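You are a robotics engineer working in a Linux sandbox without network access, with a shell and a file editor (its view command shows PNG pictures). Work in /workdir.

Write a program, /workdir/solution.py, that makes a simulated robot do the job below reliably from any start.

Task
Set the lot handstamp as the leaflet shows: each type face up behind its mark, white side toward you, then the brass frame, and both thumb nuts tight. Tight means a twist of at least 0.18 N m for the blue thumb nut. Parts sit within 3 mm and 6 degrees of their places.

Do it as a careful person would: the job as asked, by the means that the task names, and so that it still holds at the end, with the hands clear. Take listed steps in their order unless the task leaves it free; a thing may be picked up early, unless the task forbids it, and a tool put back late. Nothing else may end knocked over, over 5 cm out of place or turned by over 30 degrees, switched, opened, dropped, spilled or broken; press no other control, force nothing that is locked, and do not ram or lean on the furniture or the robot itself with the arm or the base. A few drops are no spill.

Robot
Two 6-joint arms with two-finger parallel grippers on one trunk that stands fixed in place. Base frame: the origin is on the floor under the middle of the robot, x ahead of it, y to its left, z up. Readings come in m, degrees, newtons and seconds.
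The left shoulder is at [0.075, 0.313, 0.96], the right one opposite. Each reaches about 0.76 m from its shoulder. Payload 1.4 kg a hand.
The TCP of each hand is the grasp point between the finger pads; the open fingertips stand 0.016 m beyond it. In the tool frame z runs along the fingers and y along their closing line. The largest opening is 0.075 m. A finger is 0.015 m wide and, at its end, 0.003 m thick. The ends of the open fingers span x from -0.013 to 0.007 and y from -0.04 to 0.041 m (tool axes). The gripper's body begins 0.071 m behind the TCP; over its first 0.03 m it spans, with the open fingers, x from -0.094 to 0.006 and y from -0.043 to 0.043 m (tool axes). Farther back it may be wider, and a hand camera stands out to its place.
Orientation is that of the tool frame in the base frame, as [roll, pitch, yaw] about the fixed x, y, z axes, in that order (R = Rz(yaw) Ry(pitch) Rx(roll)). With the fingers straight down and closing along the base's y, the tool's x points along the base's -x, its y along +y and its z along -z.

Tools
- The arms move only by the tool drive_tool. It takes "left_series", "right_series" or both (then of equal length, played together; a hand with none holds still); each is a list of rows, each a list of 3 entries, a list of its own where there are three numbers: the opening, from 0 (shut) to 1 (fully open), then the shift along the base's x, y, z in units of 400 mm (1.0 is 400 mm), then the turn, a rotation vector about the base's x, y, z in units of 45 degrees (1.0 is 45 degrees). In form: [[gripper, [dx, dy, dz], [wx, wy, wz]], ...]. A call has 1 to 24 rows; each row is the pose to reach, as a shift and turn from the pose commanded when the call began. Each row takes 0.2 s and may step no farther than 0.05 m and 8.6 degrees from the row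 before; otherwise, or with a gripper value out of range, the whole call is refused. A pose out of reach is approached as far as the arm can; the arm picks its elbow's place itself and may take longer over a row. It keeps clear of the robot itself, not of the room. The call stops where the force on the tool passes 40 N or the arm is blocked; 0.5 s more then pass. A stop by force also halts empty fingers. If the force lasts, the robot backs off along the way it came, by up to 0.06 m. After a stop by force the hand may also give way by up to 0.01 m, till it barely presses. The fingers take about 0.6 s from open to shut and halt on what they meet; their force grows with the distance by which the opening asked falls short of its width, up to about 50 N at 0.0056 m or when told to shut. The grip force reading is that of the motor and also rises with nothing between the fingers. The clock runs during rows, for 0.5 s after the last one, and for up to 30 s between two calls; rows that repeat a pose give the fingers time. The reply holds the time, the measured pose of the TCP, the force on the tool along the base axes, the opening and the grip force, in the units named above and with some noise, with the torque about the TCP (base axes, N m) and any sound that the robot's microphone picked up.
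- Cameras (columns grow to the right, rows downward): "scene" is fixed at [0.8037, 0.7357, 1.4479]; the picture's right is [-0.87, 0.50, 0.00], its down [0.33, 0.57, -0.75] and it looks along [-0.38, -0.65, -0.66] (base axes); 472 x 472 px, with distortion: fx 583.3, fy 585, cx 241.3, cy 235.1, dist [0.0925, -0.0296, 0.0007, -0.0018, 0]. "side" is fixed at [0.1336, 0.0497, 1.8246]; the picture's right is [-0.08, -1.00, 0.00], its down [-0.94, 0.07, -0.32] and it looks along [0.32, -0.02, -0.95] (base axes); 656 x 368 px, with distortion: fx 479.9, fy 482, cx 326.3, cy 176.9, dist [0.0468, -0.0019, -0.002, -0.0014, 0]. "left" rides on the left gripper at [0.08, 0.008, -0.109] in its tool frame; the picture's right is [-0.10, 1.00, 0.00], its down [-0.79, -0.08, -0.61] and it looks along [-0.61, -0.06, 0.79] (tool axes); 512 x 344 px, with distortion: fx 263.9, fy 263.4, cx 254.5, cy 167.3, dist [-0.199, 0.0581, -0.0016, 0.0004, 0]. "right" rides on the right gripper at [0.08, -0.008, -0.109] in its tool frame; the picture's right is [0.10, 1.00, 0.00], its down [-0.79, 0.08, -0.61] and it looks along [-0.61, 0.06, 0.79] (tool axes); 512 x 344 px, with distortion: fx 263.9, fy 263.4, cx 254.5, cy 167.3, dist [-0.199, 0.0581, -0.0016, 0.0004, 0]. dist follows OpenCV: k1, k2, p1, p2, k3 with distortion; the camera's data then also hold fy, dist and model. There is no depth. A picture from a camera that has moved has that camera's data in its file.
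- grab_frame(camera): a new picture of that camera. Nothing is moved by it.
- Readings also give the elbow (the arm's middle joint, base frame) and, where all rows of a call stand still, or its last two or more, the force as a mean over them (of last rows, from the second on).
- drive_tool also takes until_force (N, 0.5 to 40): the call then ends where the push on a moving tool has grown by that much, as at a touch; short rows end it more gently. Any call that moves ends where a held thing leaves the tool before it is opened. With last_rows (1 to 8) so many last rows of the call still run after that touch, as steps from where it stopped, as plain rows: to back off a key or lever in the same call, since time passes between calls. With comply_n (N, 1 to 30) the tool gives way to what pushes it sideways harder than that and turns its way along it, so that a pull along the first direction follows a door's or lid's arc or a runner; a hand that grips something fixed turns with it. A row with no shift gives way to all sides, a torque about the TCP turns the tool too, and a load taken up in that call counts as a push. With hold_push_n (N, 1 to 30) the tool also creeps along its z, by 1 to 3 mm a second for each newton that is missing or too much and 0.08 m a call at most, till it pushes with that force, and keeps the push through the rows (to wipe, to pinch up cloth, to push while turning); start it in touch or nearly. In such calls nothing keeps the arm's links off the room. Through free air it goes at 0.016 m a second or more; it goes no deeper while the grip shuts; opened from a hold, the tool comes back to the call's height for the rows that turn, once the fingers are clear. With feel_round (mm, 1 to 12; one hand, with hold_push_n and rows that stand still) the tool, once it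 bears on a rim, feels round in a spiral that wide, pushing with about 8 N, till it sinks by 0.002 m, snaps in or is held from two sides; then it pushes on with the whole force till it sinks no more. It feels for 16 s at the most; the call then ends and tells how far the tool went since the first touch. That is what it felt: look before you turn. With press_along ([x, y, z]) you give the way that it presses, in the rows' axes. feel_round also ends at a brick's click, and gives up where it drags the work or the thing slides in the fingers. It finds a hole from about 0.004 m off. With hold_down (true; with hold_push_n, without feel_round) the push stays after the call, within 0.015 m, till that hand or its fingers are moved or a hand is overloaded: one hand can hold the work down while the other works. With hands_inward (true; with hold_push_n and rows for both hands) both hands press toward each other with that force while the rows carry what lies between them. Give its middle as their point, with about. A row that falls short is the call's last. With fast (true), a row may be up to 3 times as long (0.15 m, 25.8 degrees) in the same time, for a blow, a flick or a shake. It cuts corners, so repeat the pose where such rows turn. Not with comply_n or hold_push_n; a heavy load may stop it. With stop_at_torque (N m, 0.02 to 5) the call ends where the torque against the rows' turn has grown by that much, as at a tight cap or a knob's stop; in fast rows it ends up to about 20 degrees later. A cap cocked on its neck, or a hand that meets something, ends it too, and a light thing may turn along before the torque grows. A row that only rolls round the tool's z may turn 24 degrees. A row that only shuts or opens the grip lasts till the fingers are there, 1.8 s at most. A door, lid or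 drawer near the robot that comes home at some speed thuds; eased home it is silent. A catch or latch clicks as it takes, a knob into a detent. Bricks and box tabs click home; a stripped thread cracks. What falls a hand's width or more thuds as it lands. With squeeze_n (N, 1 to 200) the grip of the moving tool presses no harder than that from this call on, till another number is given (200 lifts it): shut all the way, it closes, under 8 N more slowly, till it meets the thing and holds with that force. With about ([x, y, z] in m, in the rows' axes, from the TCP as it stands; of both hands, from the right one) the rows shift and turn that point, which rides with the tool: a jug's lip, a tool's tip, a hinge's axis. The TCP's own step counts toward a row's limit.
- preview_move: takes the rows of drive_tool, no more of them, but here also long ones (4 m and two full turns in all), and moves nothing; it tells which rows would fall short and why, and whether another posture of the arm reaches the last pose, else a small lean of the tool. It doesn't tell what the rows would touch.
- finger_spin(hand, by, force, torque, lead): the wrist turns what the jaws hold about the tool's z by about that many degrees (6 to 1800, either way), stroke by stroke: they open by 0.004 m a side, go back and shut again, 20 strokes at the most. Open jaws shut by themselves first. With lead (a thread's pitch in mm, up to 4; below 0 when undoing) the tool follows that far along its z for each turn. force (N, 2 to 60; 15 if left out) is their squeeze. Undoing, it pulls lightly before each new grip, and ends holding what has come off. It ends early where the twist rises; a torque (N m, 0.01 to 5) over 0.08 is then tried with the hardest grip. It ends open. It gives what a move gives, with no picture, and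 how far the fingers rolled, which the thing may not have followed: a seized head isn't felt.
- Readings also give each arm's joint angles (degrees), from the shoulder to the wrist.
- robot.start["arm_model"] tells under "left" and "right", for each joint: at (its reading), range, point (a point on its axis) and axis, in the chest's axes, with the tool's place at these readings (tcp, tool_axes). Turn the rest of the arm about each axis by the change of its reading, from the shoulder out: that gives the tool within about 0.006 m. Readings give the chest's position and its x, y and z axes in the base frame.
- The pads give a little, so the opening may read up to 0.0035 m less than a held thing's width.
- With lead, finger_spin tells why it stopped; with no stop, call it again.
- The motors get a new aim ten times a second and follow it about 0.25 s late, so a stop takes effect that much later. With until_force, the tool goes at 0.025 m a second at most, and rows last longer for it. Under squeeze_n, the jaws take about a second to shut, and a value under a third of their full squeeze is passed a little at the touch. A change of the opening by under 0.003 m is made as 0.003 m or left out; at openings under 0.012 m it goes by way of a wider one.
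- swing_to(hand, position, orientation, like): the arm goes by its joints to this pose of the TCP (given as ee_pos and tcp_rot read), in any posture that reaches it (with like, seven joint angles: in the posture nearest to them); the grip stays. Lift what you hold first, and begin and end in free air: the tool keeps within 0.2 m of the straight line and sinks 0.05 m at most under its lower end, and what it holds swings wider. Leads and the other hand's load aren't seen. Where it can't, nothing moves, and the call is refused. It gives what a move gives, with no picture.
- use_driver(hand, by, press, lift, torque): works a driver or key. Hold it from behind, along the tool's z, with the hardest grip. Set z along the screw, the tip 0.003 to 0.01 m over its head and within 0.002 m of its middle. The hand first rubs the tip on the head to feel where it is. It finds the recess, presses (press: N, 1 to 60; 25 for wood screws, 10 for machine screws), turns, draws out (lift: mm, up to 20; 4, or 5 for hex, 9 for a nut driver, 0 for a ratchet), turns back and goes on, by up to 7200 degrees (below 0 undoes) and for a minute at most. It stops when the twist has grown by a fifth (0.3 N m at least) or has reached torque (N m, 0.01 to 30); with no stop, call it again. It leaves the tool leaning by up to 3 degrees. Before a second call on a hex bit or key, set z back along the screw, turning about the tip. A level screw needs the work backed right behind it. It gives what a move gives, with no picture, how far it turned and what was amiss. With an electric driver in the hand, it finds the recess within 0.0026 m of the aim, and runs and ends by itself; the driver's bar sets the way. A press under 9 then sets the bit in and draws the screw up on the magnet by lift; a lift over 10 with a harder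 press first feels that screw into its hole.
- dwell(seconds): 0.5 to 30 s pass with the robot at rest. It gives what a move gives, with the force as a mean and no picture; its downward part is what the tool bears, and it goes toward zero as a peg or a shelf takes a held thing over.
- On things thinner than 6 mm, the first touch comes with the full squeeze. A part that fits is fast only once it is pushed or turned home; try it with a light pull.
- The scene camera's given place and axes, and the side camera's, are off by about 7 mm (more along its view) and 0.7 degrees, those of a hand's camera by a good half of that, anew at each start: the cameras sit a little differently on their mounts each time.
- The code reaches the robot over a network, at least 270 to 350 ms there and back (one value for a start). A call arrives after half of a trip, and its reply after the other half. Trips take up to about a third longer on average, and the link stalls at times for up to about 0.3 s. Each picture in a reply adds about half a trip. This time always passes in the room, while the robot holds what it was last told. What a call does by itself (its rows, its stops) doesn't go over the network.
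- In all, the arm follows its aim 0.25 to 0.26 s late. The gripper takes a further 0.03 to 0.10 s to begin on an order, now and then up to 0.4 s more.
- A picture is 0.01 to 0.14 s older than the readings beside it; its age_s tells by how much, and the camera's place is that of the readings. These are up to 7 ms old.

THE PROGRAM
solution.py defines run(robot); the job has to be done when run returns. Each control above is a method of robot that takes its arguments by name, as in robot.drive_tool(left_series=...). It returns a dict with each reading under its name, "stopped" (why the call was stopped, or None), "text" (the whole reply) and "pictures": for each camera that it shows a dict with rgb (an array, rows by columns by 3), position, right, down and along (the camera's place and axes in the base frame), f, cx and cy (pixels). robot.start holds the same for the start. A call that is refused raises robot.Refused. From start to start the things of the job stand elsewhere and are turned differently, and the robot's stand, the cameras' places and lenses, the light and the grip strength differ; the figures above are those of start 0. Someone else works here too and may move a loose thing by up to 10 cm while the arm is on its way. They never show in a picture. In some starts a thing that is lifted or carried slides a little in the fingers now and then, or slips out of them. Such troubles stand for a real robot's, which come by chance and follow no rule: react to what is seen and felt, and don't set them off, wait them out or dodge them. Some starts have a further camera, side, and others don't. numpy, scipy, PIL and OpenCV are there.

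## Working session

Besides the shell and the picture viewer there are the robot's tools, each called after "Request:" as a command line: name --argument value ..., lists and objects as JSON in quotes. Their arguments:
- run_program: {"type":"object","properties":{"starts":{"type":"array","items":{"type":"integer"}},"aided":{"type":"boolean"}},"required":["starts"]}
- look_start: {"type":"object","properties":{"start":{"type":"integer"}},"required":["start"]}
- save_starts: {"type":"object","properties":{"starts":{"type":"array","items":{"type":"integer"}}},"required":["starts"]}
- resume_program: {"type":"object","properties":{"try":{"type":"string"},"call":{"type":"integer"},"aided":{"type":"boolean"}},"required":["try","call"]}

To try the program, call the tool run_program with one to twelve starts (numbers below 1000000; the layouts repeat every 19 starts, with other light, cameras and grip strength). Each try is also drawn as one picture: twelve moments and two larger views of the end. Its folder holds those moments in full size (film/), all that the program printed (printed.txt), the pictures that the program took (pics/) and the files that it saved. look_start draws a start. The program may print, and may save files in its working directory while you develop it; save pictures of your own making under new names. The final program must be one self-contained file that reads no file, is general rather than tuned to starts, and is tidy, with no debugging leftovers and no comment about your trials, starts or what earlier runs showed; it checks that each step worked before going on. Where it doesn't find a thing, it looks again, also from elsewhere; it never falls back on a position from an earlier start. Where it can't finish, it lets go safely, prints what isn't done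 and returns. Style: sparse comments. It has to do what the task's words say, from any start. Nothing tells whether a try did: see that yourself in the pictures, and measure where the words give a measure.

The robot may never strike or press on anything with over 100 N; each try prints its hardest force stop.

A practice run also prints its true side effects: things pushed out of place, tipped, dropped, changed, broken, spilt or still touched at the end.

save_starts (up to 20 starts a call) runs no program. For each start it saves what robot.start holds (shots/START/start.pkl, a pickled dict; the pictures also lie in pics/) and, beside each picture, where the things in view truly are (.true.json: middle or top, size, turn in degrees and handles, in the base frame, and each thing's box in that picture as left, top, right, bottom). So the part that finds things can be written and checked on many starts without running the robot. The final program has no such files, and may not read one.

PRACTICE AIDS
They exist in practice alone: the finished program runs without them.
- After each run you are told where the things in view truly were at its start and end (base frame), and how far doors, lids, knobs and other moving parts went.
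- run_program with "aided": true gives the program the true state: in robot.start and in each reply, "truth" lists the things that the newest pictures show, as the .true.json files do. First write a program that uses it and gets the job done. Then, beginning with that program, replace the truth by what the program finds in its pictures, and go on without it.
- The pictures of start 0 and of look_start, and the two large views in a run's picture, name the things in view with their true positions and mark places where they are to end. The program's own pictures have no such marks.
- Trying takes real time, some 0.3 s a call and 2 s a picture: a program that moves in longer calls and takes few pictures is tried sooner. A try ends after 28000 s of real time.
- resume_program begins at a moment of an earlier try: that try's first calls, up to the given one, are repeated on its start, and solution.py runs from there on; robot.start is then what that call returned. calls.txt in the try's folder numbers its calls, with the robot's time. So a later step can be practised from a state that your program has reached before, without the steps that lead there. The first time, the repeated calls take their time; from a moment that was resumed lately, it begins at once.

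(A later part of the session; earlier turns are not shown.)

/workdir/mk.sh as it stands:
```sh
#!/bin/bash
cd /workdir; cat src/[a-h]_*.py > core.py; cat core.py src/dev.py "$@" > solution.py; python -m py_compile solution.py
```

```bash
cd /workdir; ./mk.sh; python tmp/unused.py; cat src/dev.py | head -120; cat src/x14.py src/x17.py | head -150
```

```text
unused: ['_', '__len__', '__post_init__']
long: [] trailing: [] 2414

# ---- development harness
import pickle, time, sys, traceback, io
np.set_printoptions(precision=1, suppress=True, linewidth=170)
NAMES = {'letter l': 'L', 'letter o': 'O', 'letter t': 'T', 'letter e': 'E', 'letter f': 'F', 'figure one': '1', 'figure two': '2', 'figure three': '3', 'figure four': '4', 'figure five': '5', 'figure seven': '7', 'figure nine': '9'}
def s6(g): return '[%.1f %.1f %.1f | %.1f %.1f %.1f]' % (*g[:3], *(g[3:] / DEG))
def sp(T): return s6(gap(T, pose()))
TRACE = []
def log(*a): TRACE.append(' '.join(map(str, a)))
_print = print
def print(*a): _print(*a); log('>>', *a)
class Proxy:
    def __init__(s, r): s.r = r; s.n = 0; s.start = r.start; s.Refused = r.Refused; s.log = []; s.last = r.start
    def __getattr__(s, k):
        f = getattr(s.r, k)
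        def g(**kw):
            s.n += 1; out = f(**kw); s.last = out
            s.log.append((k, kw, {a: b for a, b in out.items() if a != 'pictures'}))
            if out.get('stopped'): log('   STOP', out['stopped'])
            for l in out.get('text', '').split('\n'):
                if 'sound' in l or 'thud' in l or 'click' in l or 'crack' in l: log('   SOUND', l)
            return out
        return g
def resume(robot, f):
    class U(pickle.Unpickler):
        def find_class(s, m, n): return globals()[n] if n in globals() and isinstance(globals()[n], type) else super().find_class(m, n)
    j, Dev.n = U(open('/workdir/runs/' + f, 'rb')).load(); j.robot = robot; j.grudges = collections.Counter(); j.leaflet = j.bodies[2]; j.sights = []
    j.__dict__.setdefault('used_spots', []); j.__dict__.setdefault('troubled', False); j.__dict__.setdefault('homes', {b.name: b.T for b in j.loose() if b.sure and b.spare and b.standing_type})
    for a in j.arms: a.robot = robot; a.caution = 0
    for b in j.bodies: b.name = b.kind if b.kind in ('nut', 'frame') else b.name
    return j
def fz(a): return 'F%s M%s o%.1f f%.0f' % (a.reply[a.side + '_contact_force'], a.reply[a.side + '_wrist_torque'], a.opening, a.reply[a.side + '_finger_force'])
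def gs(g):
    R = g.tool[:3, :3]; return 'y%d t%d c%.1f' % (round(np.degrees(np.arctan2(-R[0, 1], R[1, 1]))), round(np.degrees(np.arccos(-R[2, 2]))), g.cost)
def short(x):
    if isinstance(x, Arm): return x.side
    if isinstance(x, Body): return x.name + sp(x.T)
    if isinstance(x, Grip): return gs(x)
    if isinstance(x, np.ndarray): return sp(x) if x.shape == (4, 4) else str(x)
    if isinstance(x, (list, tuple)): return '(' + ' '.join(map(short, x)) + ')' if len(x) < 9 else '...'
    if isinstance(x, float): return '%.1f' % x
    return str(x)
def origin(start):
    things = start['truth']; things = things['things'] if isinstance(things, dict) else things
    c = np.array([t['centre'][:2] for t in things if t['name'].endswith('type')]) * 1000
    best = max(((x, y) for x in (428, 478, 528) for y in range(-100, 101, 50)), key=lambda o: (norm(c[:, None] - o - RACK_PLACES, axis=-1) < 3).sum())
    return np.array((*best, 722.))
_adjust, LAST = adjust, {}
def adjust(view, edges, *a, **k):
    LAST['edges'] = edges; return _adjust(view, edges, *a, **k)
class Dev(Job):
    n = 0; org = None; merit = 0
    def place_camera(self, *a):
        self.share = super().place_camera(*a); return self.share
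    def look(self, arm):
        before = arm.tool; self.edges = None; g0 = arm.anchor
        pre = dict(marks=self.block.print_edges, bodies=[(b.name, b.T.copy(), b.doubt.copy(), b.holder is not None, b.seated) for b in self.bodies], tool=before, doubt=arm.camera_doubt(), mount=arm.mount, opening=arm.opening, side=arm.side, tint=arm.tint, grip=arm.grip, reading=arm.reading)
        try: super().look(arm); ok = True; self.edges = LAST['edges']
        except Unseen: ok = False
        v = self.view; Dev.n += 1
        im = cv2.resize((255 * (v.rgb[:, :, ::-1] / 255) ** .7).astype(np.uint8), None, fx=2, fy=2, interpolation=cv2.INTER_CUBIC)
        if self.edges is not None and len(self.edges):
            e = self.edges; o, w, p, r = e.measure(v, np.array([b.T for b in e.bodies]), 2)
            for u, good in zip(v.project(p), abs(o) < 1): cv2.circle(im, tuple((((u + .5) * 2 - .5) * 16).astype(int)), 8, (0, 255, 0) if good else (255, 0, 255), -1, cv2.LINE_AA, 4)
        cv2.imwrite('k%03d.jpg' % Dev.n, im[::-1, ::-1], [cv2.IMWRITE_JPEG_QUALITY, 85])
        pre.update(pic=dict(rgb=v.rgb, f=v.focal[0], fy=v.focal[1], cx=v.centre[0], cy=v.centre[1], dist=v.dist), T=v.T, after=[b.T.copy() for b in self.bodies], truth=self.robot.last.get('truth'))
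        pickle.dump(pre, open('k%03d.pkl' % Dev.n, 'wb'))
        slid = gap(pose(-10 * Z) @ arm.anchor @ inv(pose(-10 * Z) @ g0), pose()) if arm.held else None
        tr = ''; things = self.robot.last.get('truth') or []
        if isinstance(things, dict): things = things.get('things', [])
        if things and self.org is None: self.org = origin(self.robot.start)
        if things and arm.held:
            b = arm.held; pts = carried(b.T, b.outline); mid = carried(b.T, ((b.outline.min(0) + b.outline.max(0)) / 2)[None])[0]
            c = [t for t in things if t['name'].split()[-1] == b.kind]
            if c:
                t = min(c, key=lambda t: norm(np.array(t['centre']) * 1000 - self.org - mid))
                tr = ' TRUE%s y%.0f t%.0f/%.0f' % (np.array(t['centre']) * 1000 - self.org - mid, (t['yaw'] + 90 - yaw_of(b.T) + 90) % 180 - 90, t.get('tilt', -1), np.degrees(np.arccos(min(b.T[2, 2], 1))))
        log('    k%03d %s t%.0f %.2f%s' % (Dev.n, arm.side[0], arm.reply['clock'], self.share, '' if ok else ' FAILED'), s6(gap(arm.tool, before)), ' '.join('%s:%d/%d' % (b.name.split()[-1], 100 * f[1], f[0]) for b, f in self.found.items() if b.kind != 'fixed' and norm(b.T[:3, 3] - arm.tool[:3, 3]) < 90 or b is self.block),
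            ('held ' + sp(arm.held.T) + (' SLID ' + s6(slid) if norm(slid[:3]) > 1.5 or norm(slid[3:]) > 3 * DEG else '')) if arm.held else '', tr)
        if not ok: raise Unseen('unseen')
    def take_stock(self, arm, *a):
        before = list(self.bodies); super().take_stock(arm, *a)
        gone = [b for b in before if b not in self.bodies and (b.name != UNREAD or not b.standing_type)]; new = [b for b in self.bodies if b not in before]
        if gone or new: log('   stock', *['-' + short(b) for b in gone], *['+' + short(b) + '!' * int(b.sure) for b in new])
    def work(self, arm, *a):
        super().work(arm, *a); log('     work', sp(inv(self.block.T) @ arm.held.T), fz(arm))
    def ck(self, name):
        r = self.robot; self.robot = None; v = self.view; self.view = self.edges = None; self.sights = []
        for a in self.arms: a.robot = None; a.reply = {k: x for k, x in a.reply.items() if k != 'pictures'}
        pickle.dump((self, Dev.n), open(name + '.ck', 'wb')); self.robot = r; self.view = v
        for a in self.arms: a.robot = r
        log('checkpoint', name, 'call', r.n)
    def persist(self, step, *a, **k):
        self.ck('c%d' % self.robot.n); t = time.process_time()
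        def wrapped(*b):
            try: return step(*b)
            except Trouble: raise
            except Exception: print(traceback.format_exc()); raise
        try: return super().persist(wrapped, *a, **k)
        finally: log('done', step.__name__, 'clock %.0f cpu %.0f' % (max(a.reply['clock'] for a in self.arms), time.process_time() - t)); open('trace.txt', 'w').write('\n'.join(TRACE))
def traced(cls, name, show=False):
    f = getattr(cls, name)
    @functools.wraps(f)
    def g(self, *a, **k):
        if not show: log(' ', name, *map(short, a))
        out = f(self, *a, **k)
        if show: log(' ', name, *map(short, a), '->', short(out))
        return out
    setattr(Dev, name, g)
for _n in ('pick', 'put', 'view_from', 'clear_hand', 'move_aside', 'check_line', 'put_back'): traced(Job, _n)
for _n in ('offset', 'strokes_for', 'in_the_way'): traced(Job, _n, True)
_tremble, _send = Arm.tremble, Arm.send
def tremble(self, tools, forces=(0, 0, 0), *a, **k):
    out = _tremble(self, tools, forces, *a, **k)
    if self.held and len(tools) > 2: log('     tremble', 'push' if np.any(forces) else '', sp(self.held.T), fz(self))
    return out
def send(self, aims, openings, may_stop=False, **k):
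    out = _send(self, aims, openings, may_stop, **k)
    if may_stop: log('     send', len(aims), sp(self.tool @ inv(pose(axes=DOWN))), fz(self))
    return out

# ---- drop tests
_send2 = Arm.send
COUNT = {'n': None}
def send2(self, aims, openings, may_stop=False, **k):
    if self.held and COUNT['n'] is not None and not may_stop:
        n = COUNT['n']
        if n < len(aims):
            COUNT['n'] = None; aims = aims[:n + 2]; o = np.zeros(len(aims)); o[n:] = min(self.way.width + 25, 75)
            _send2(self, aims, o, True, **k); log('   DROP', self.held.name, sp(self.held.T)); self.read(self.robot.dwell(seconds=1))
            raise Trouble('dropped')
        COUNT['n'] -= len(aims)
    return _send2(self, aims, openings, may_stop, **k)
Arm.send = send2
def truth(job, word):
    things = job.robot.last.get('truth') or []
    things = things.get('things', []) if isinstance(things, dict) else things
    return ['%s y%.0f t%s' % (np.array(t['centre']) * 1000 - job.org, t['yaw'] + 90, t.get('tilt')) for t in things if word in t['name']]
_fallen = Job.spot_fallen
def fallen(self, paint, kind):
    _fallen(self, paint, kind); things = self.robot.last.get('truth') or []; things = things.get('things', []) if isinstance(things, dict) else things
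    log('   spot', kind, '%.2f' % self.merit, *['%s mid%s t%.0f%s' % (b.name, carried(b.T, (b.outline.min(0) + b.outline.max(0))[None] / 2)[0], np.degrees(np.arccos(min(b.T[2, 2], 1))), '!' * int(b.sure)) for b in self.loose() if b.kind == kind and (not b.standing_type or b.name == UNREAD)],
        'TRUE', *['%s%s y%.0f t%s' % (NAMES.get(t['name'][:-5], t['name'][-3:]), np.array(t['centre']) * 1000 - self.org, t['yaw'] + 90, t.get('tilt')) for t in things if (t.get('tilt', 0) > 8 or kind != 'type') and t['name'].split()[-1] == kind])
Dev.spot_fallen = fallen
def frame_drops(job, rounds, seed):
    rng = np.random.default_rng(seed); goal = job.block.T @ pose(Z * BLOCK_TOP)
    def take():
        job.clear_block(FRAME); return job.fetch(FRAME, goal)
    for i in range(rounds):
        t0 = max(a.reply['clock'] for a in job.arms); arm = job.persist(take); _print('round', i, 'took %.0f s' % (max(a.reply['clock'] for a in job.arms) - t0))
        starts = [pose((115, -213, 55)), pose((-125, rng.uniform(-120, 120), 33))]
        try:
            for T in starts[::1 if rng.random() < 0.7 else -1]:
                if arm.joints_for(T @ inv(arm.grip))[1] > 8: break
            job.travel(arm, T @ inv(arm.grip)); n0 = len(job.robot.log)
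            COUNT['n'] = int(rng.integers(3, 18) if T[0, 3] > 0 else rng.integers(1, 9))
            job.travel(arm, shifted(goal, Z * 47) @ inv(arm.grip)); COUNT['n'] = 0
            arm.slide(shifted(goal, Z * 32 + np.r_[rng.normal(0, 3, 2), 0]) @ inv(arm.grip), 4)
        except Trouble as t: log(t)
        COUNT['n'] = None; job.persist(job.clear_hand); job.look(job.view_from(job.last_seen[FRAME] * (1, 1, 0), 130)); _print('  lies', *truth(job, 'frame'))
def main(robot):
    job = resume(robot, CK); finish(job, lambda: frame_drops(job, ROUNDS, SEED))
def over_drops(job, rounds, seed):
    rng = np.random.default_rng(seed); goal = job.block.T @ pose(Z * BLOCK_TOP)
    def take():
        job.clear_block(FRAME); return job.fetch(FRAME, goal)
    for i in range(rounds):
        t0 = max(a.reply['clock'] for a in job.arms); arm = job.persist(take); _print('round', i, 'took %.0f s' % (max(a.reply['clock'] for a in job.arms) - t0))
        try:
            T = nudged(shifted(goal, Z * rng.uniform(31, 47)), np.r_[rng.normal(0, 3, 2), 0, 0, 0, rng.normal(0, 1.5) * DEG])
            job.travel(arm, shifted(T, 12 * Z) @ inv(arm.grip)); job.look(arm); arm.poise(T @ inv(arm.grip), tries=2); COUNT['n'] = 0
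            arm.slide(shifted(T, 2 * Z) @ inv(arm.grip), 1)
        except Trouble as t: log(t)
        COUNT['n'] = None; job.persist(job.clear_hand); job.look(job.view_from(job.last_seen[FRAME] * (1, 1, 0), 130)); _print('  lies', *truth(job, 'frame'))
    job.persist(job.set_frame); job.persist(job.spread_line); job.persist(job.inspect)
def main(robot):
    job = resume(robot, CK); finish(job, lambda: globals()[TEST](job, ROUNDS, SEED))

def part_drops(job, name, rounds, seed):
    rng = np.random.default_rng(seed)
    if name == NUT:
        other = job.find(NUT, np.array([25., -400, 0])); other.seated = True; goal = job.block.T @ pose((0, -STUD_Y, STUD_TOP - 4))
    else: goal = job.slot_place(0, 1)
    def take():
        job.clear_block(name); return job.fetch(name, goal)
    clock = lambda: max(a.reply['clock'] for a in job.arms)
    for i in range(rounds + 1):
        t0 = clock(); arm = job.persist(take); _print('round', i, 'took %.0f s' % (clock() - t0))
        if i == rounds: break
        for _ in range(40):
            T = nudged(arm.held.T, np.r_[0, 0, 0, arm.tool[:3, 1] * rng.uniform(-1, 1) * TILT * DEG]); T = nudged(T, np.r_[0, 0, 0, 0, 0, rng.uniform(-1, 1)])
            T[:3, 3] = rng.uniform(-90, 25), rng.uniform(*YS), rng.uniform(45, 70)
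            if arm.joints_for(T @ inv(arm.grip))[1] > 15 and clearance(arm, job.obstacles(), [T @ inv(arm.grip)], 50, carried(arm.grip, arm.held.outline))[0] > 5: break
        try:
            job.travel(arm, T @ inv(arm.grip)); COUNT['n'] = 0
            arm.slide(shifted(arm.tool, np.r_[rng.normal(0, 8, 2), 4]), 6)
        except Trouble as t: log(t)
        COUNT['n'] = None; job.persist(job.clear_hand); job.look(job.view_from(job.last_seen[name] * (1, 1, 0), 130))
        things = job.robot.last.get('truth') or []; things = things.get('things', []) if isinstance(things, dict) else things
        _print('  lies', *['%s %s t%s' % (t['name'], np.array(t['centre']) * 1000 - job.org, t.get('tilt')) for t in things if t.get('tilt', 0) > 8 and t['name'].split()[-1] in ('nut', 'type')])
    job.persist(job.clear_hand)
    for name in list(job.homes): job.persist(job.put_back, name, tries=4)
def main(robot):
    job = Dev(robot)
    def stage():
        job.persist(job.survey); _print(sorted(job.homes)); part_drops(job, PART, ROUNDS, int(time.time()))
    finish(job, stage)
```

```bash
cd /workdir; sed -n 1,330p src/g_job.py
```

```text
# ---------------------------------------------------------------- handling

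RELAY_COST, DETOUR_COST = 6, 40
NO_WAY = np.inf, None, None, None
SQUEEZES = {'type': 20, 'nut': 25, 'frame': 200}
WEIGHTS = {'type': 0, 'nut': 0, 'frame': 4.4}
# A type enters the slot tipped forward by this many degrees.
TIP = 4


class Handler(Bench):
    """Takes parts, passes them on and sets them down."""

    def __init__(self, robot):
        super().__init__(robot)
        self.used_spots, self.troubled = [], False

    def options(self, body, T, seating, most=10, without=()):
        """The cheapest ways to take a thing from a pose or to seat it there: (cost, arm, grip)."""
        grips = [g for g in grips_for(body.kind) if g.seats or not seating]
        obstacles, options = self.obstacles(body, *without), []
        tools = T @ np.array([g.tool for g in grips])
        for arm in self.arms:
            costs = reach_costs(arm, tools)
            if seating and body.kind == 'type':
                costs = np.maximum(costs, reach_costs(arm, nudged(T, np.r_[0, 0, 0, Y * TIP * DEG]) @ inv(T) @ tools))
            costs, ways = costs + [g.cost + self.grudges[arm, g] for g in grips] + self.whims(len(grips)), []
            for k in np.argsort(costs):
                if np.isinf(costs[k]) or len(ways) >= most and costs[k] > sorted(w[0] for w in ways)[most - 1]:
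                    break
                ways.append((costs[k] + room_cost(arm, obstacles, tools[k], grips[k], seating), arm, grips[k]))
            options += sorted((w for w in ways if np.isfinite(w[0])), key=by_first)[:most]
        return sorted(options, key=by_first)

    def spots(self, body):
        """Free places where a thing can be set down, to be taken anew."""
        if body.kind == 'frame':
            spots = [yawed((x, y, TABLE), a) for x in (-125, -110) for y in range(-200, 201, 40) for a in (-10, 0, 10)]
        else:
            spots = [yawed((x, y, z), a) for x, z in ((-112, TABLE), (-56, 0)) for y in range(-120, 121, 40)
                     for a in range(0, 360, 30)]
        obstacles, outline = self.obstacles(body), body.outline[body.outline[:, 2] < 2] + 12 * Z
        return np.array([T for T in spots if obstacles.distance(carried(T, outline)).min() > 9])

    def relay(self, body, takes, seats, spots, best=NO_WAY):
        """The best way by a spot, if it beats `best`. Where one spot won't do, it leads toward the middle."""
        obstacles = self.obstacles(body)
        if not takes or not len(spots):
            return best
        there = np.array([cost + reach_costs(arm, spots @ grip.down) for cost, arm, grip in takes])
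        back = np.array([cost + reach_costs(arm, spots @ grip.tool) for cost, arm, grip in seats]
                        + [DETOUR_COST + np.abs(yaw_of(spots)) / 15 + np.abs(spots[:, 1, 3]) / 20])
        totals = RELAY_COST + there[:, None] + back + np.abs(spots[:, 1, 3]) / 200 + (spots[:, 2, 3] < 0) / 2
        totals += self.whims(len(spots))

        @functools.cache
        def room(arm, grip, spot, down):
            return room_cost(arm, obstacles, spots[spot] @ (grip.down if down else grip.tool), grip)

        for i, k, spot in zip(*np.unravel_index(np.argsort(totals, None), totals.shape)):
            if not totals[i, k, spot] < best[0] - 1:
                break
            cost = totals[i, k, spot] + room(*takes[i][1:], spot, True)
            if cost < best[0] and k < len(seats):
                cost += room(*seats[k][1:], spot, False)
            best = min(best, (cost, *takes[i][1:], spots[spot]), key=by_first)
        return best

    def by_spot(self, body, takes, seats=(), best=NO_WAY):
        """Like `relay`; a fallen type that can't be stood up at once is laid down where it can."""
        spots = self.spots(body)
        best = self.relay(body, takes, seats, spots, best)
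        if best is not NO_WAY or body.kind != 'type' or body.standing_type or not len(spots):
            return best
        takes = [(cost, arm, dataclasses.replace(grip, down=None)) for cost, arm, grip in takes]
        for attitude in sorted(body.attitudes(), key=lambda T: -T[2, :3] @ body.T[2, :3]):
            rightings = [(reach_costs(arm, spots @ grip.down).min(), arm, grip) for arm in self.arms
                         for grip in grips_for('type') if not grip.seats and (attitude @ grip.tool)[2, 2] < -0.6]
            best = self.relay(body, takes, rightings, spots @ attitude)
            if best is not NO_WAY:
                break
        return best

    def plan(self, body, goal):
        """The cost and the first move of the best way to a goal: arm, grip, and a spot if it goes by one."""
        obstacles, poses = self.obstacles(body), body.poses_alike()
        seats, best, chosen = self.options(body, goal, True, 40), NO_WAY, body.T
        for seat_cost, arm, grip in seats:
            if seat_cost > min(best[0], seats[0][0] + 10) or body.name == UNREAD:
                break
            for cost, T in zip(seat_cost + reach_costs(arm, poses @ grip.tool), poses):
                if cost < best[0] and (cost := cost + room_cost(arm, obstacles, T @ grip.tool, grip)) < best[0]:
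                    best, chosen = (cost, arm, grip, None), T
        if seats and best[0] > RELAY_COST + seats[0][0]:
            takes = self.options(body, body.T, False, 10 if body.T[2, 2] > 0.9 else 40)
            best = self.by_spot(body, takes, seats[:10], best)
        if best[3] is None:
            body.T = chosen
        return best

    def pick(self, arm, body, grip):
        self.grudges[arm, grip] += 3
        self.use(arm)
        self.travel(arm, shifted(body.T @ grip.tool, Z * 45), grip.opening)
        share = 0
        for height, within in ((21, 2), (0, 1.2)):
            self.take_stock(arm)
            share = max(share - 0.1, self.found.get(body, (0, 0))[1])
            if body not in self.bodies or height == 0 and share < 0.4:
                body.sure = False
                raise Trouble('the %s is not where it was' % body.name)
            if np.isinf(room_cost(arm, self.obstacles(body), body.T @ grip.tool, grip)):
                raise Trouble('no room for the fingers at the ' + body.name)
            arm.settle(shifted(body.T @ grip.tool, Z * height), within)
        arm.set_opening(0, may_stop=True, squeeze_n=SQUEEZES[body.kind])
        if not -4.5 < arm.opening - grip.width < 2.5:
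            arm.set_opening(grip.opening)
            self.forget(body)
            self.grudges.update({(arm, other): 4 for other in grips_for(body.kind)
                                 if norm(gap(other.tool, grip.tool) * (1, 1, 1, 25, 25, 25)) < 8})
            raise Trouble('missed the ' + body.name)

        def between_pads(tool):
            return nudged(inv(grip.tool), gap(inv(tool) @ body.T, inv(grip.tool)) * (1, 0, 1, 0, 1, 0))

        body.T = nudged(body.T, gap(arm.tool @ between_pads(arm.tool), body.T) * (1, 1, 0, 0, 0, 1))
        body.doubt = spread((1, 1, 0.2), (0.7, 0.7, 1.5))
        with contextlib.suppress(Unseen):
            self.look(arm)
        arm.taken = arm.anchor = arm.grip = between_pads(arm.tool)
        arm.held, body.holder, arm.way, arm.burden = body, arm, grip, WEIGHTS[body.kind]
        arm.slide(shifted(arm.tool, Z * 45))
        self.look(arm)

    def put(self, arm, spot):
        body = arm.held

        def resting():
            tool = spot @ arm.way.down @ inv(arm.grip @ arm.way.tool)
            lowest = np.vstack([carried(arm.grip, body.outline), finger_points(arm.opening, [17], 5)])
            return shifted(tool, Z * (carried(spot, body.outline)[:, 2].min() - carried(tool, lowest)[:, 2].min()))

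        self.travel(arm, shifted(resting(), Z * 35))
        self.take_stock(arm)
        arm.slide(shifted(resting(), Z * 5))
        arm.slide(shifted(resting(), -Z), 3)
        self.release(arm, 14)
        self.used_spots.append(spot[:3, 3])
        body.sure = body.name != UNREAD and body.T[:3, 2] @ spot[:3, 2] > 0.9
        body.T = nudged(spot, gap(body.T, spot) * (1, 1, 0, 0, 0, 1))
        body.doubt = ON_GROUND
        arm.slide(shifted(arm.tool, Z * 45))
        self.take_stock(arm)

    @staticmethod
    def release(arm, extra):
        if arm.burden:
            arm.unload()
        arm.held.holder = None
        arm.held = None
        arm.set_opening(arm.opening + extra)

    def in_the_way(self, body):
        """A loose part that keeps the hands from a thing, if there is one; spare types come last."""
        points = carried(body.T, body.outline)
        others = sorted((b for b in self.loose() if b is not body and (self.whim > 1 or not b.spare)),
                        key=lambda b: Boxes(b.solid.placed(b.T)).distance(points).min() + 30 * b.spare)
        for count, other in enumerate([None] + others[:5]):
            if self.options(body, body.T, False, 1, others[:count]):
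                return other

    def fetch(self, name, goal):
        """Gets a part into a hand that can seat it at its goal."""
        for _ in range(7):
            body = self.find(name, goal[:3, 3])
            _, arm, grip, spot = self.plan(body, goal)
            if arm:
                self.pick(arm, body, grip)
                if spot is None:
                    return arm
                self.put(arm, spot)
            elif other := self.in_the_way(body):
                self.move_aside(other)
            else:
                body.sure = False
                break
        raise Trouble('no way to take the ' + name)

    def set_aside(self, arm):
        _, _, grip, spot = self.by_spot(arm.held, [(0, arm, arm.way)])
        if spot is None:
            raise Trouble('nowhere to put the ' + arm.held.name)
        arm.way = grip
        self.put(arm, spot)

    def move_aside(self, body):
        _, arm, grip, spot = self.by_spot(body, self.options(body, body.T, False, 40))
        if arm is None:
            raise Trouble('no way to take the ' + body.name)
        self.pick(arm, body, grip)
        self.put(arm, spot)

    def clear_hand(self):
        """Brings the working hand up and empty."""
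        arm = self.active or self.arms[0]
        arm.aim_anew()
        if arm.held:
            arm.set_opening(0, 3, may_stop=True)
            if arm.opening < arm.way.width - 6:
                self.forget(arm.held)
                arm.held, arm.burden = None, 0
        if not arm.held and arm.asked == 0:
            arm.set_opening(arm.opening + 12)
        if arm.tool[2, 3] < 90 and not arm.slide(shifted(arm.tool, Z * 40), may_stop=True):
            arm.slide(shifted(arm.tool, (-25, 0, 25)), may_stop=True)
        if arm.held:
            with contextlib.suppress(Unseen):
                self.look(arm)
            self.set_aside(arm)

    def persist(self, step, *arguments, tries=12):
        """Repeats a step till it works."""
        self.grudges.clear()
        for arm in self.arms:
            arm.caution = 0
        for attempt in range(tries):
            self.whim = min(attempt, 7)
            try:
                if attempt:
                    self.clear_hand()
                return step(*arguments)
            except Exception as trouble:
                print('Trouble:', trouble)
                self.troubled = True
                if attempt == tries - 1:
                    raise

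    def doubt_line(self):
        """Allows for the seated types being pushed along their slot."""
        for body in self.bodies:
            if body.seated and body.kind == 'type':
                body.doubt = spread((0.2, 1.5, 0.1), 0.4)

    @staticmethod
    def work(arm, *stages):
        """Takes the held thing through stages: a pose that may lie beyond what it touches, a pace and a push ahead."""
        tool, path, pushes = arm.tool, [], [0]
        for T, pace, push in stages:
            leg, tool = arm.line(tool, T @ inv(arm.grip), pace, False), T @ inv(arm.grip)
            path += list(leg)
            pushes += list(np.linspace(pushes[-1], push, len(leg) + 1)[1:])
        arm.follow(np.array(path), forces=np.outer(pushes[1:], X))

    def ease_down(self, arm, goal, ledges):
        """Works the held thing down to its goal on the block, past the ledges that it may land on.

        Each ledge is given by its height, the height at which it is passed, and where along the block its gap lies.
        """
        def at(x, y, z):
            return self.block.T @ goal @ pose((x, y, z)) @ inv(arm.grip)

        def off():
            return (inv(self.block.T @ goal) @ arm.held.T)[:3, 3]

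        def passes(top, below, along):
            arm.tremble([at(0, along, z) for z in np.linspace(off()[2], top - 2, int(abs(off()[2] - top)) + 2)],
                        strength=0.8, fade=4)
            centre, rows = np.array([0, along]), np.arange(18)
            for radius in (0, 1.3, 2.2, 3, 1.7):
                if off()[2] < below:
                    break
                angles = rows * 0.5 + self.rng.uniform(0, 2 * np.pi)
                ring = radius * np.interp(rows, (0, 3, 15, 17), (0, 1, 1, 0)) * [np.cos(angles), np.sin(angles)]
                push = np.minimum(rows / 3, 1) * (2 + 0.3 * arm.burden)
                arm.tremble([at(*xy, top - 2) for xy in centre + ring.T], -push[:, None] * Z, 0.8, 5)
                centre = np.clip(centre - 0.6 * (off()[:2] - (0, along)), -3, 3)
            return off()[2] < below

        def rise(height):
            arm.tremble([at(0, 0, z) for z in np.linspace(off()[2], height, 8)], strength=0.7, fade=4)
            return off()[2]

        hover, along = ledges[0][0] + 7, ledges[0][2]
        self.travel(arm, at(0, along, hover + 16))
        self.look(arm)
        for _ in range(6):
            for _ in range(2):
                arm.poise(at(0, along, hover), tries=2)
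                self.look(arm)
            self.doubt_line()
            if all(passes(*ledge) for ledge in ledges):
                with contextlib.suppress(Unseen):
                    self.look(arm)
                if off()[2] < ledges[-1][1] + 1:
                    return
            height = off()[2]
            if rise(height + 5) < height + 2.2 and arm.held.kind == 'nut':
                # The thread has caught it.
                rise(height)
                return
            rise(hover + 2)
        raise Trouble('the %s would not go on' % arm.held.name)


# --------------------------------------------------------------------- job

NUT_OPENING, THREAD = 42, 1.0
# Twists in N m that count as tight, stroke by stroke; they allow for the friction in the readings.
TWISTS = 0.45, 0.45, 0.4, 0.36, 0.33
NUT_SEAT = BLOCK_TOP + FRAME_THICK


class Job(Handler):
    def __init__(self, robot):
        super().__init__(robot)
        self.side, self.line, self.frame, self.nuts, self.tight = 1, [], None, {}, set()
        self.inspected = False

    def slot_place(self, count, side):
        """The pose of a type in a row that is packed from the slot's end toward -side."""
        return self.block.T @ pose((0, side * ((count + 0.5) * TYPE_WIDTH - SLOT_END), SLOT_FLOOR))

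    def place_of(self, body):
        """For planning the line counts as packed, since each new type pushes it together."""
        return self.slot_place(self.line.index(body), self.side) if body in self.line else body.T

    def choose_side(self):
        """Chooses the end of the slot to begin at."""
```

```bash
cd /workdir; sed -n 330,660p src/g_job.py; sed -n 120,200p src/dev.py
```

```text
        """Chooses the end of the slot to begin at."""
        types, costs = {glyph: self.find('type ' + glyph) for glyph in LINE}, {}
        for side in (1, -1):
            poses, costs[side] = {body: body.T for body in types.values()}, 0
            for count, glyph in enumerate(LINE[::side]):
                costs[side] += min(self.plan(types[glyph], self.slot_place(count, side))[0], 100)
                types[glyph].T = self.slot_place(count, side)
            for body, T in poses.items():
                body.T = T
        self.side = min(costs, key=costs.get)

    def seat_type(self):
        """Sets the next type down along its neighbour."""
        count, side = len(self.line), self.side

        def at(x, y, z, tip=TIP):
            return self.slot_place(count, side) @ pose((x, side * y, z), turn(Y * tip * DEG))

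        def off():
            return (inv(at(0, 0, 0, 0)) @ body.T)[:3, 3] * (1, side, 1)

        arm = self.fetch('type ' + LINE[::side][count], at(0, 0, 0, 0))
        body = arm.held
        self.travel(arm, at(-2, 5, 44) @ inv(arm.grip))
        self.look(arm)
        for more in range(5):
            arm.settle(at(-2, 4, 17) @ inv(arm.grip), 1.5, 2)
            self.look(arm)
            along, press, push = (-0.5 - more / 2 if count else 5), -2 - more, 1.5 + 0.4 * more
            self.work(arm, (at(-2.5, along, 14), 3, 0), (at(-2.5, along, 6), 3, 0), (at(2, along, 5), 1.1, push),
                      (at(2, -1, press), 2.5, 0.7 * push))
            if off()[2] < 6.5 + 0.4 * more:
                self.work(arm, (at(1, -1, press, 0), 4, 0), (at(0, -5, press - 1, 0), 2, 0))
                self.look(arm)
                # A type that has slid in the fingers seems too high or too far along.
                if off()[2] < min(2.5 + 1.5 * more, 6.5) and -6 < off()[1] < 2.5 + more:
                    break
        else:
            raise Trouble('the %s would not go into the slot' % body.name)
        self.release(arm, 9)
        body.T = at(0, np.clip(off()[1], 0, 1), 0, 0)
        body.doubt, body.seated = spread((0.2, 0.7, 0.1), 0.4), True
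        self.line.append(body)
        arm.slide(shifted(arm.tool, Z * 40))

    def add_type(self):
        if self.whim:
            self.check_line()
        if len(self.line) < len(LINE):
            self.clear_block('type ' + LINE[::self.side][len(self.line)])
            self.seat_type()
            self.look(self.active)
            if self.offset(self.line[-1]) is None:
                self.check_line()

    def offset(self, body):
        """How far along the slot the last picture shows a type from its mark; None unless it sits right."""
        mark = self.block.T @ pose((0, (LINE.index(body.name[-1]) - 3.5) * PITCH, SLOT_FLOOR))
        face = Face(self.view, mark[:3, 3] + FACE * Z)
        _, fit, T = face.best(face.like(body.name, mark, 20))
        off = gap(inv(mark) @ T, pose())
        reads_right = self.frame or face.lead(body.name, mark) > -0.03
        if fit > 0.7 and reads_right and abs(off[0]) < 1.8 and abs(off[1]) < 4.5:
            body.T = mark @ pose(off[1] * Y)
            return off[1]

    def offsets(self, types):
        """The offsets of some seated types, from as many views from the front as it takes."""
        offsets = [None] * len(types)
        for whim in (0, 4, 8):
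            unread = [body for body, offset in zip(types, offsets) if offset is None]
            if unread:
                self.look(self.view_from(np.mean([b.middle for b in unread], 0) + 12 * Z, 50, facing=0, whim=whim))
                offsets = [self.offset(body) if offset is None else offset for body, offset in zip(types, offsets)]
        return offsets

    def check_line(self):
        """Reads the line; from the first type on that doesn't sit right, its types count as loose again."""
        offsets, wrong = self.offsets(self.line), []
        while None in offsets:
            body = self.line.pop()
            body.seated, body.sure = False, True
            if offsets.pop() is None:
                wrong.append(body.name)
                self.forget(body)
        for name in wrong:
            print('Trouble: the %s does not sit right' % name)
            self.find(name)

    def clear_block(self, wanted):
        """Moves what lies loose on the block away, unless it is just the part wanted next."""
        strays = [body for body in self.loose() if (np.abs(body.middle[:2]) < (30, 115)).all()]
        if [body.name for body in strays] != [wanted]:
            for body in sorted(strays, key=lambda b: -self.side * b.middle[1]):
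                self.move_aside(body)

    def set_line(self):
        self.persist(self.choose_side)
        for _ in range(3 * len(LINE)):
            self.persist(self.add_type)
            if len(self.line) == len(LINE):
                self.persist(self.check_line)
            if len(self.line) == len(LINE):
                return
        raise Trouble('the line does not read right')

    def lay_frame(self):
        goal = pose(Z * BLOCK_TOP)
        self.clear_block(FRAME)
        arm = self.fetch(FRAME, self.block.T @ goal)
        frame = arm.held
        middle = np.mean([(inv(self.block.T) @ self.line[end].T)[1, 3] for end in (0, -1)])
        self.ease_down(arm, goal, [(24.5, 21, middle), (18, 14.5, 0), (0, 4, 0)])
        self.release(arm, 10)
        frame.T = self.block.T @ goal
        arm.slide(shifted(arm.tool, Z * 45))
        return frame

    def set_frame(self):
        def sits():
            return np.abs(carried(inv(self.block.T) @ frame.T, frame.outline) - frame.outline - BLOCK_TOP * Z).max() < 2.5

        frame = self.find(FRAME)
        if not sits():
            frame = self.lay_frame()
        frame.doubt, self.block.doubt = spread((0.7, 0.7, 1), (0.5, 0.5, 0.4)), spread((1, 1, 0.05), (0.02, 0.02, 0.4))
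        self.doubt_line()
        for whim in (0, 4, 8):
            self.look(self.view_from(frame.middle, 80, whim=whim) if whim else self.active)
            if self.found.get(frame, (0, 0))[1] > 0.55 and sits():
                self.frame, frame.seated = frame, True
                return
        self.forget(frame)
        raise Trouble('the frame does not lie flat on the block')

    def spread_line(self):
        """Shares the slot's play out by pushing half of the types along, so that none is left far from its mark."""
        for limit, push in ((1.1, 12), (1.1, 13), (1.1, 15), (1.4, 17), (1.8, 18)):
            offsets = self.offsets(self.line)
            if None in offsets or abs(worst := max(offsets[0], offsets[-1], key=abs)) < limit:
                return
            way = -np.sign(worst)
            obstacles, grips = self.obstacles(*self.line), [g for g in grips_for('type') if g.seats]
            tools = self.block.T @ pose((0, way * TYPE_WIDTH, SLOT_FLOOR + 2)) @ np.array([g.tool for g in grips])
            ways = [(cost + grip.cost + room_cost(arm, obstacles, tool, grip), arm, tool) for arm in self.arms
                    for cost, grip, tool in zip(reach_costs(arm, tools), grips, tools)]
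            cost, arm, tool = min(ways, key=by_first)
            if np.isinf(cost):
                return
            self.use(arm)
            self.travel(arm, shifted(tool, Z * 30), 30)
            self.look(arm)
            arm.settle(tool, 1.2)
            arm.set_opening(0, squeeze_n=10)
            arm.slide(shifted(arm.tool, push * way * Y), 2, may_stop=True)
            arm.set_opening(26)
            self.doubt_line()
            arm.slide(shifted(arm.tool, Z * 35))

    def start_nut(self, stud):
        goal = pose((0, stud, STUD_TOP))
        arm = self.fetch(NUT, shifted(self.block.T @ goal, -4 * Z))
        nut = arm.held
        self.ease_down(arm, goal, [(0, -2.6, 0)])
        self.release(arm, 16)
        nut.T, nut.doubt, nut.seated = shifted(self.block.T @ goal, Z * -3.8), spread((0.7, 0.7, 1), 0.3), True
        self.nuts[stud] = nut
        arm.slide(shifted(arm.tool, Z * 30))

    def strokes_for(self, centre):
        """The arm, tilt and yaws of the longest stroke that can be made round a stud."""
        obstacles = self.obstacles(self.block, self.frame, *self.nuts.values())
        yaws, best = np.arange(-180, 181, 10), (0, None)
        for arm, tilt in itertools.product(self.arms, (0, 10, 20, 30, 40, -10, -20, -30)):
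            tools = pose(centre) @ np.array([nut_grip(yaw, tilt) for yaw in yaws])
            good = reach_costs(arm, tools) < 2.5
            good[good] = clearance(arm, obstacles, tools[good], NUT_OPENING) > 2
            for run in (list(run) for ok, run in itertools.groupby(yaws, dict(zip(yaws, good)).get) if ok):
                run = run[max(len(run) - 18, 0) // 2:][:18]
                merit = run[-1] - run[0] - abs(tilt) / 2 + 15 * (arm is self.active)
                if len(run) > 2:
                    best = max(best, (merit, arm, tilt, run[-1], run[0]), key=by_first)
        if best[1] is None:
            raise Trouble('no room to turn a nut')
        return best[1:]

    def fit_nut(self, stud):
        """Starts a nut on a stud, runs it down with light strokes and tightens it."""
        def seat():
            return carried(self.block.T, np.array([[0, stud, NUT_SEAT]]))[0]

        def at(yaw):
            return pose(np.r_[seat()[:2], nut.T[2, 3]]) @ nut_grip(yaw, tilt)

        def sweep(begin, end, lift=0):
            tools = np.array([at(yaw) for yaw in np.linspace(begin, end, abs(end - begin) // 7 + 2)])
            return arm.joints_for(shifted(tools, Z * lift))[0]

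        def twist():
            return arm.reply[arm.side + '_wrist_torque'][2]

        def give_up(why):
            self.forget(self.nuts.pop(stud))
            raise Trouble('the nut ' + why)

        def gauge():
            for _ in range(3):
                nut.doubt = spread((0.5, 0.5, 1), 0.2)
                self.look(arm)
                sight, miss = unit(nut.T[:3, 3] + NUT_THICK * Z - self.view.place), seat() - nut.T[:3, 3]
                if self.found.get(nut, (0, 0))[1] > 0.45 and norm(miss[:2]) < 5:
                    nut.T = shifted(nut.T, sight * (miss[:2] @ sight[:2]) / (sight[:2] @ sight[:2] + 0.03))
                    return nut.T[2, 3] - seat()[2]
            give_up('is not on its stud')

        def stroke():
            """A light stroke: how far it went, and whether the nut held it back."""
            arm.set_opening(0, 1, may_stop=True, squeeze_n=10)
            # A nut that was taken too low must not be lifted off its stud.
            low = min(gap(arm.tool, at(first))[2] + 1, 0)
            whole = arm.follow(sweep(first, last, low), may_stop=True, stop_at_torque=0.1)
            if whole:
                idle.append(twist())
            end = min(range(first, last - 1, -2), key=lambda yaw: norm(gap(arm.tool, at(yaw))[3:]))
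            arm.set_opening(NUT_OPENING, 1)
            nut.T = shifted(nut.T, -Z * np.clip(nut.T[2, 3] - seat()[2], 0, (first - end) / 360 * THREAD))
            arm.follow(sweep(end, first))
            return first - end, not whole or idle[-1] > np.median(idle) + 0.1

        def hard_stroke():
            """A short stroke with the hardest grip; gives the twist that the nut bore."""
            arm.set_opening(0, 1, may_stop=True, squeeze_n=200)
            felt = [0]
            for yaw in range(first - 3, max(last, first - 36) - 1, -3):
                arm.send(np.tile(arm.aim_for(at(yaw)), (2, 1)), 0, may_stop=True)
                felt.append(twist() - np.median(idle))
                if felt[-1] > TWISTS[0] or arm.opening < 22 or norm(gap(arm.tool, at(yaw))[:2]) > 5:
                    break
            arm.set_opening(NUT_OPENING, 1)
            arm.follow(sweep(yaw, first))
            return max(felt)

        def tighten():
            for enough in TWISTS:
                felt = hard_stroke()
                if felt > enough or felt < 0.15:
                    break
            return felt > enough

        if stud not in self.nuts:
            self.start_nut(stud)
        nut = self.nuts[stud]
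        arm, tilt, first, last = self.strokes_for(seat())
        self.use(arm)
        self.travel(arm, shifted(at(first), Z * 30), NUT_OPENING)
        gauge()
        arm.settle(at(first), 1.2)
        idle, turned, gauged = [0], 0, [(0, gauge())]
        while turned < 12 * 360:
            angle, snug = stroke()
            turned += max(angle, 30)
            if snug or turned > gauged[-1][0] + 330:
                gauged.append((turned, gauge()))
                height = gauged[-1][1]
                stalled = [turned - then for then, was in gauged if was < height + 0.5][0]
                if height < 2.2 + 0.3 * self.whim and (snug or stalled > 330) and tighten():
                    self.tight.add(stud)
                    arm.slide(shifted(arm.tool, Z * 35))
                    return
                if height > 4 and stalled > 900:
                    give_up('does not take the thread')
        raise Trouble('the nut does not get tight')

    def inspect(self):
        if any(offset is None or abs(offset) > 3 for offset in self.offsets(self.line)):
            raise Trouble('the line does not read right')

    def put_back(self, name):
        """Stands a spare type in its place again if it was moved aside, turned or knocked over."""
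        home = self.homes[name]
        for _ in range(3):
            self.take_stock(self.view_from(home[:3, 3] + 20 * Z, 55))
            body = self.find(name, home[:3, 3])
            shift, swing = norm(np.split(gap(body.T, home), 2), axis=1)
            # One that somebody else has shifted stays where it is.
            if swing < 20 * DEG and (shift < 30 or all(norm(body.T[:3, 3] - spot) > 25 for spot in self.used_spots)):
                return
            self.put(self.fetch(name, home), home)
        raise Trouble('the %s is not back in its place' % name)

    def do(self):
        self.persist(self.survey, tries=1)
        self.set_line()
        for step in (self.set_frame, self.spread_line, self.inspect):
            self.persist(step)
        for stud in (STUD_Y, -STUD_Y):
            self.persist(self.fit_nut, stud)
        for name in list(self.homes) if self.troubled else ():
            self.persist(self.put_back, name, tries=4)
        self.persist(self.inspect, tries=3)
        self.inspected = True

    def leave(self):
        arm = self.active
        if arm:
                self.persist(self.clear_hand)
            if arm.held:
                arm.slide(shifted(arm.tool, -Z * arm.tool[2, 3]), may_stop=True, until_force=6)
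                self.release(arm, 14)
            self.persist(self.park, arm)

    def undone(self):
        missing = ['type ' + glyph for glyph in LINE[::self.side][len(self.line):]]
        missing += ['the brass frame'] * (self.frame is None) + ['a tight thumb nut'] * (2 - len(self.tight))
        return missing or ['the last check'] * (not self.inspected)


def run(robot):
    job = Job(robot)
    for stage in (job.do, job.leave):
        try:
            stage()
        except Exception as trouble:
            print('Stopped:', trouble)
    print('Not done: ' + ', '.join(job.undone()) if job.undone() else 'The handstamp is set.')
    return out
_settle = Arm.settle
def settle(self, goal, within, *a):
    try: _settle(self, goal, within, *a)
    finally:
        if np.abs(gap(goal, self.tool)[:3]).max() > within + 0.5: log('     settle', within, s6(gap(goal, self.tool)), fz(self))
Arm.tremble, Arm.send, Arm.settle = tremble, send, settle
def run(robot):
    p = Proxy(robot)
    try: main(p)
    except Exception: print(traceback.format_exc())
    open('trace.txt', 'w').write('\n'.join(TRACE))
    pickle.dump(p.log, open('log.pkl', 'wb'))
def finish(job, stage):
    for stage in (stage, job.leave):
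        try: stage()
        except (Trouble, job.robot.Refused) as trouble: print('Stopped:', trouble)
    print('Not done: ' + ', '.join(job.undone()) if job.undone() else 'The handstamp is set.')
def main(robot):
    job = Dev(robot); finish(job, job.do)
import types as _t
_m = sys.modules['devmod'] = _t.ModuleType('devmod')
for _k, _v in list(globals().items()):
    if isinstance(_v, type) and _v.__module__ == __name__: _v.__module__ = 'devmod'; setattr(_m, _k, _v)
```

Request:
run_program --starts '[346,380]' --aided true

```text
start 346: the program ran to its end; ended at 2171 s after 1019 calls; force stops 0; side effects: none; picture: runs/068_start346/film.png
truly, at the start (base frame, m): figure nine type middle [0.383, 0.255, 0.74], turned -90.0 degrees; figure two type middle [0.383, 0.167, 0.74], turned -90.0 degrees; letter l type middle [0.383, 0.123, 0.74], turned -90.0 degrees; figure three type middle [0.445, 0.211, 0.74], turned -90.0 degrees; figure seven type middle [0.445, 0.167, 0.74], turned -90.0 degrees; figure four type middle [0.451, 0.103, 0.74], turned 6.0 degrees; letter t type middle [0.383, -0.311, 0.74], turned -90.0 degrees; letter o type middle [0.383, -0.355, 0.74], turned -90.0 degrees; brass clamp frame middle [0.543, -0.263, 0.738], turned -90.0 degrees; blue thumb nut middle [0.453, -0.245, 0.728], turned -90.0 degrees; blue thumb nut middle [0.472, -0.317, 0.728], turned 123.0 degrees; packing carton front flap middle [0.47, 0.415, 0.87], turned to 6.0 degrees (shut -90.0, open 60.0); packing carton left flap middle [0.53, 0.5, 0.866], turned to 7.0 degrees (shut -90.0, open 60.0); packing carton right flap middle [0.53, 0.33, 0.866], turned to 5.0 degrees (shut -90.0, open 60.0); packing carton back flap middle [0.589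, 0.415, 0.87], turned to 4.0 degrees (shut -90.0, open 60.0); packing carton middle [0.53, 0.415, 0.773], turned -90.0 degrees
truly, at the end (base frame, m): figure nine type middle [0.428, -0.014, 0.756], turned -90.0 degrees; figure two type middle [0.428, -0.028, 0.756], turned -90.0 degrees; letter l type middle [0.427, -0.098, 0.756], turned -90.0 degrees; figure three type middle [0.428, 0.0, 0.756], turned -90.0 degrees; figure seven type middle [0.428, -0.043, 0.756], turned -90.0 degrees; figure four type middle [0.428, -0.056, 0.756], turned -90.0 degrees; letter t type middle [0.427, -0.07, 0.756], turned -90.0 degrees; letter o type middle [0.428, -0.084, 0.756], turned -90.0 degrees; brass clamp frame middle [0.427, -0.05, 0.752], turned -90.0 degrees; blue thumb nut middle [0.429, 0.045, 0.762], turned 20.0 degrees; blue thumb nut middle [0.427, -0.143, 0.762], turned 103.0 degrees; packing carton front flap middle [0.47, 0.415, 0.87], turned to 6.0 degrees (shut -90.0, open 60.0); packing carton left flap middle [0.53, 0.5, 0.866], turned to 7.0 degrees (shut -90.0, open 60.0); figure one type middle [0.383, -0.267, 0.74], turned -90.0 degrees; packing carton right flap middle [0.53, 0.33, 0.866], turned to 5.0 degrees (shut -90.0, open 60.0); dispatch card middle [0.43, 0.65, 0.71], turned -87.0 degrees
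truly, parts that move: packing carton front flap turns from -90 (shut) to 60 (open) degrees: 6 at the start, 6 to 6 on the way, 6 at the end; packing carton left flap turns from -90 (shut) to 60 (open) degrees: 7 at the start, 7 to 7 on the way, 7 at the end; packing carton right flap turns from -90 (shut) to 60 (open) degrees: 5 at the start, 5 to 5 on the way, 5 at the end; packing carton back flap turns from -90 (shut) to 60 (open) degrees: 4 at the start, 4 to 4 on the way, 4 at the end; sheet end turns from -120 (shut) to 120 (open) degrees: 0 at the start, 0 to 0 on the way, 0 at the end
Trouble: stopped in row 11 (left hand): the held thing left the tool; the commanded pose is now the measured one
Trouble: stopped in row 15 (left hand): the held thing left the tool; the commanded pose is now the measured one
Trouble: unseen
Trouble: stopped in row 20 (right hand): the held thing left the tool; the commanded pose is now the measured one
Trouble: a pose was out of reach
Trouble: stopped in row 5 (right hand): the held thing left the tool; the commanded pose is now the measured one
The handstamp is set.

start 380: the program ran to its end; ended at 1518 s after 695 calls; force stops 0; side effects: none; picture: runs/068_start380/film.png
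truly, at the start (base frame, m): figure nine type middle [0.483, 0.405, 0.74], turned -90.0 degrees; figure two type middle [0.483, 0.317, 0.74], turned -90.0 degrees; letter l type middle [0.483, 0.273, 0.74], turned -90.0 degrees; figure three type middle [0.545, 0.361, 0.74], turned -90.0 degrees; figure seven type middle [0.545, 0.317, 0.74], turned -90.0 degrees; figure four type middle [0.545, 0.273, 0.74], turned -90.0 degrees; letter t type middle [0.483, -0.161, 0.74], turned -90.0 degrees; letter o type middle [0.483, -0.205, 0.74], turned -90.0 degrees; brass clamp frame middle [0.643, -0.113, 0.738], turned -90.0 degrees; blue thumb nut middle [0.553, -0.095, 0.728], turned -90.0 degrees; blue thumb nut middle [0.553, -0.165, 0.728], turned -90.0 degrees; packing carton front flap middle [0.57, 0.565, 0.87], turned to 6.0 degrees (shut -90.0, open 60.0); letter e type middle [0.483, 0.361, 0.74], turned -90.0 degrees; packing carton right flap middle [0.63, 0.48, 0.866], turned to 5.0 degrees (shut -90.0, open 60.0); packing carton left flap middle [0.63, 0.65, 0.866], turned to 7.0 degrees (shut -90.0, open 60.0); figure five type middle [0.545, 0.405, 0.74], turned -90.0 degrees
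truly, at the end (base frame, m): figure nine type middle [0.529, 0.135, 0.756], turned -90.0 degrees; figure two type middle [0.529, 0.121, 0.756], turned -91.0 degrees; letter l type middle [0.528, 0.051, 0.756], turned -90.0 degrees; figure three type middle [0.529, 0.149, 0.756], turned -90.0 degrees; figure seven type middle [0.528, 0.106, 0.756], turned -90.0 degrees; figure four type middle [0.528, 0.092, 0.756], turned -90.0 degrees; letter t type middle [0.528, 0.078, 0.756], turned -90.0 degrees; letter o type middle [0.528, 0.065, 0.756], turned -90.0 degrees; brass clamp frame middle [0.528, 0.1, 0.752], turned 90.0 degrees; blue thumb nut middle [0.529, 0.195, 0.762], turned -96.0 degrees; blue thumb nut middle [0.528, 0.007, 0.762], turned -123.0 degrees; letter e type middle [0.484, 0.361, 0.74], turned -90.0 degrees; packing carton front flap middle [0.57, 0.565, 0.87], turned to 6.0 degrees (shut -90.0, open 60.0); figure five type middle [0.546, 0.405, 0.74], turned -90.0 degrees; packing carton right flap middle [0.63, 0.48, 0.866], turned to 5.0 degrees (shut -90.0, open 60.0); packing carton left flap middle [0.63, 0.65, 0.866], turned to 7.0 degrees (shut -90.0, open 60.0)
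truly, parts that move: packing carton front flap turns from -90 (shut) to 60 (open) degrees: 6 at the start, 6 to 6 on the way, 6 at the end; packing carton right flap turns from -90 (shut) to 60 (open) degrees: 5 at the start, 5 to 5 on the way, 5 at the end; packing carton left flap turns from -90 (shut) to 60 (open) degrees: 7 at the start, 7 to 7 on the way, 7 at the end
The handstamp is set.
```

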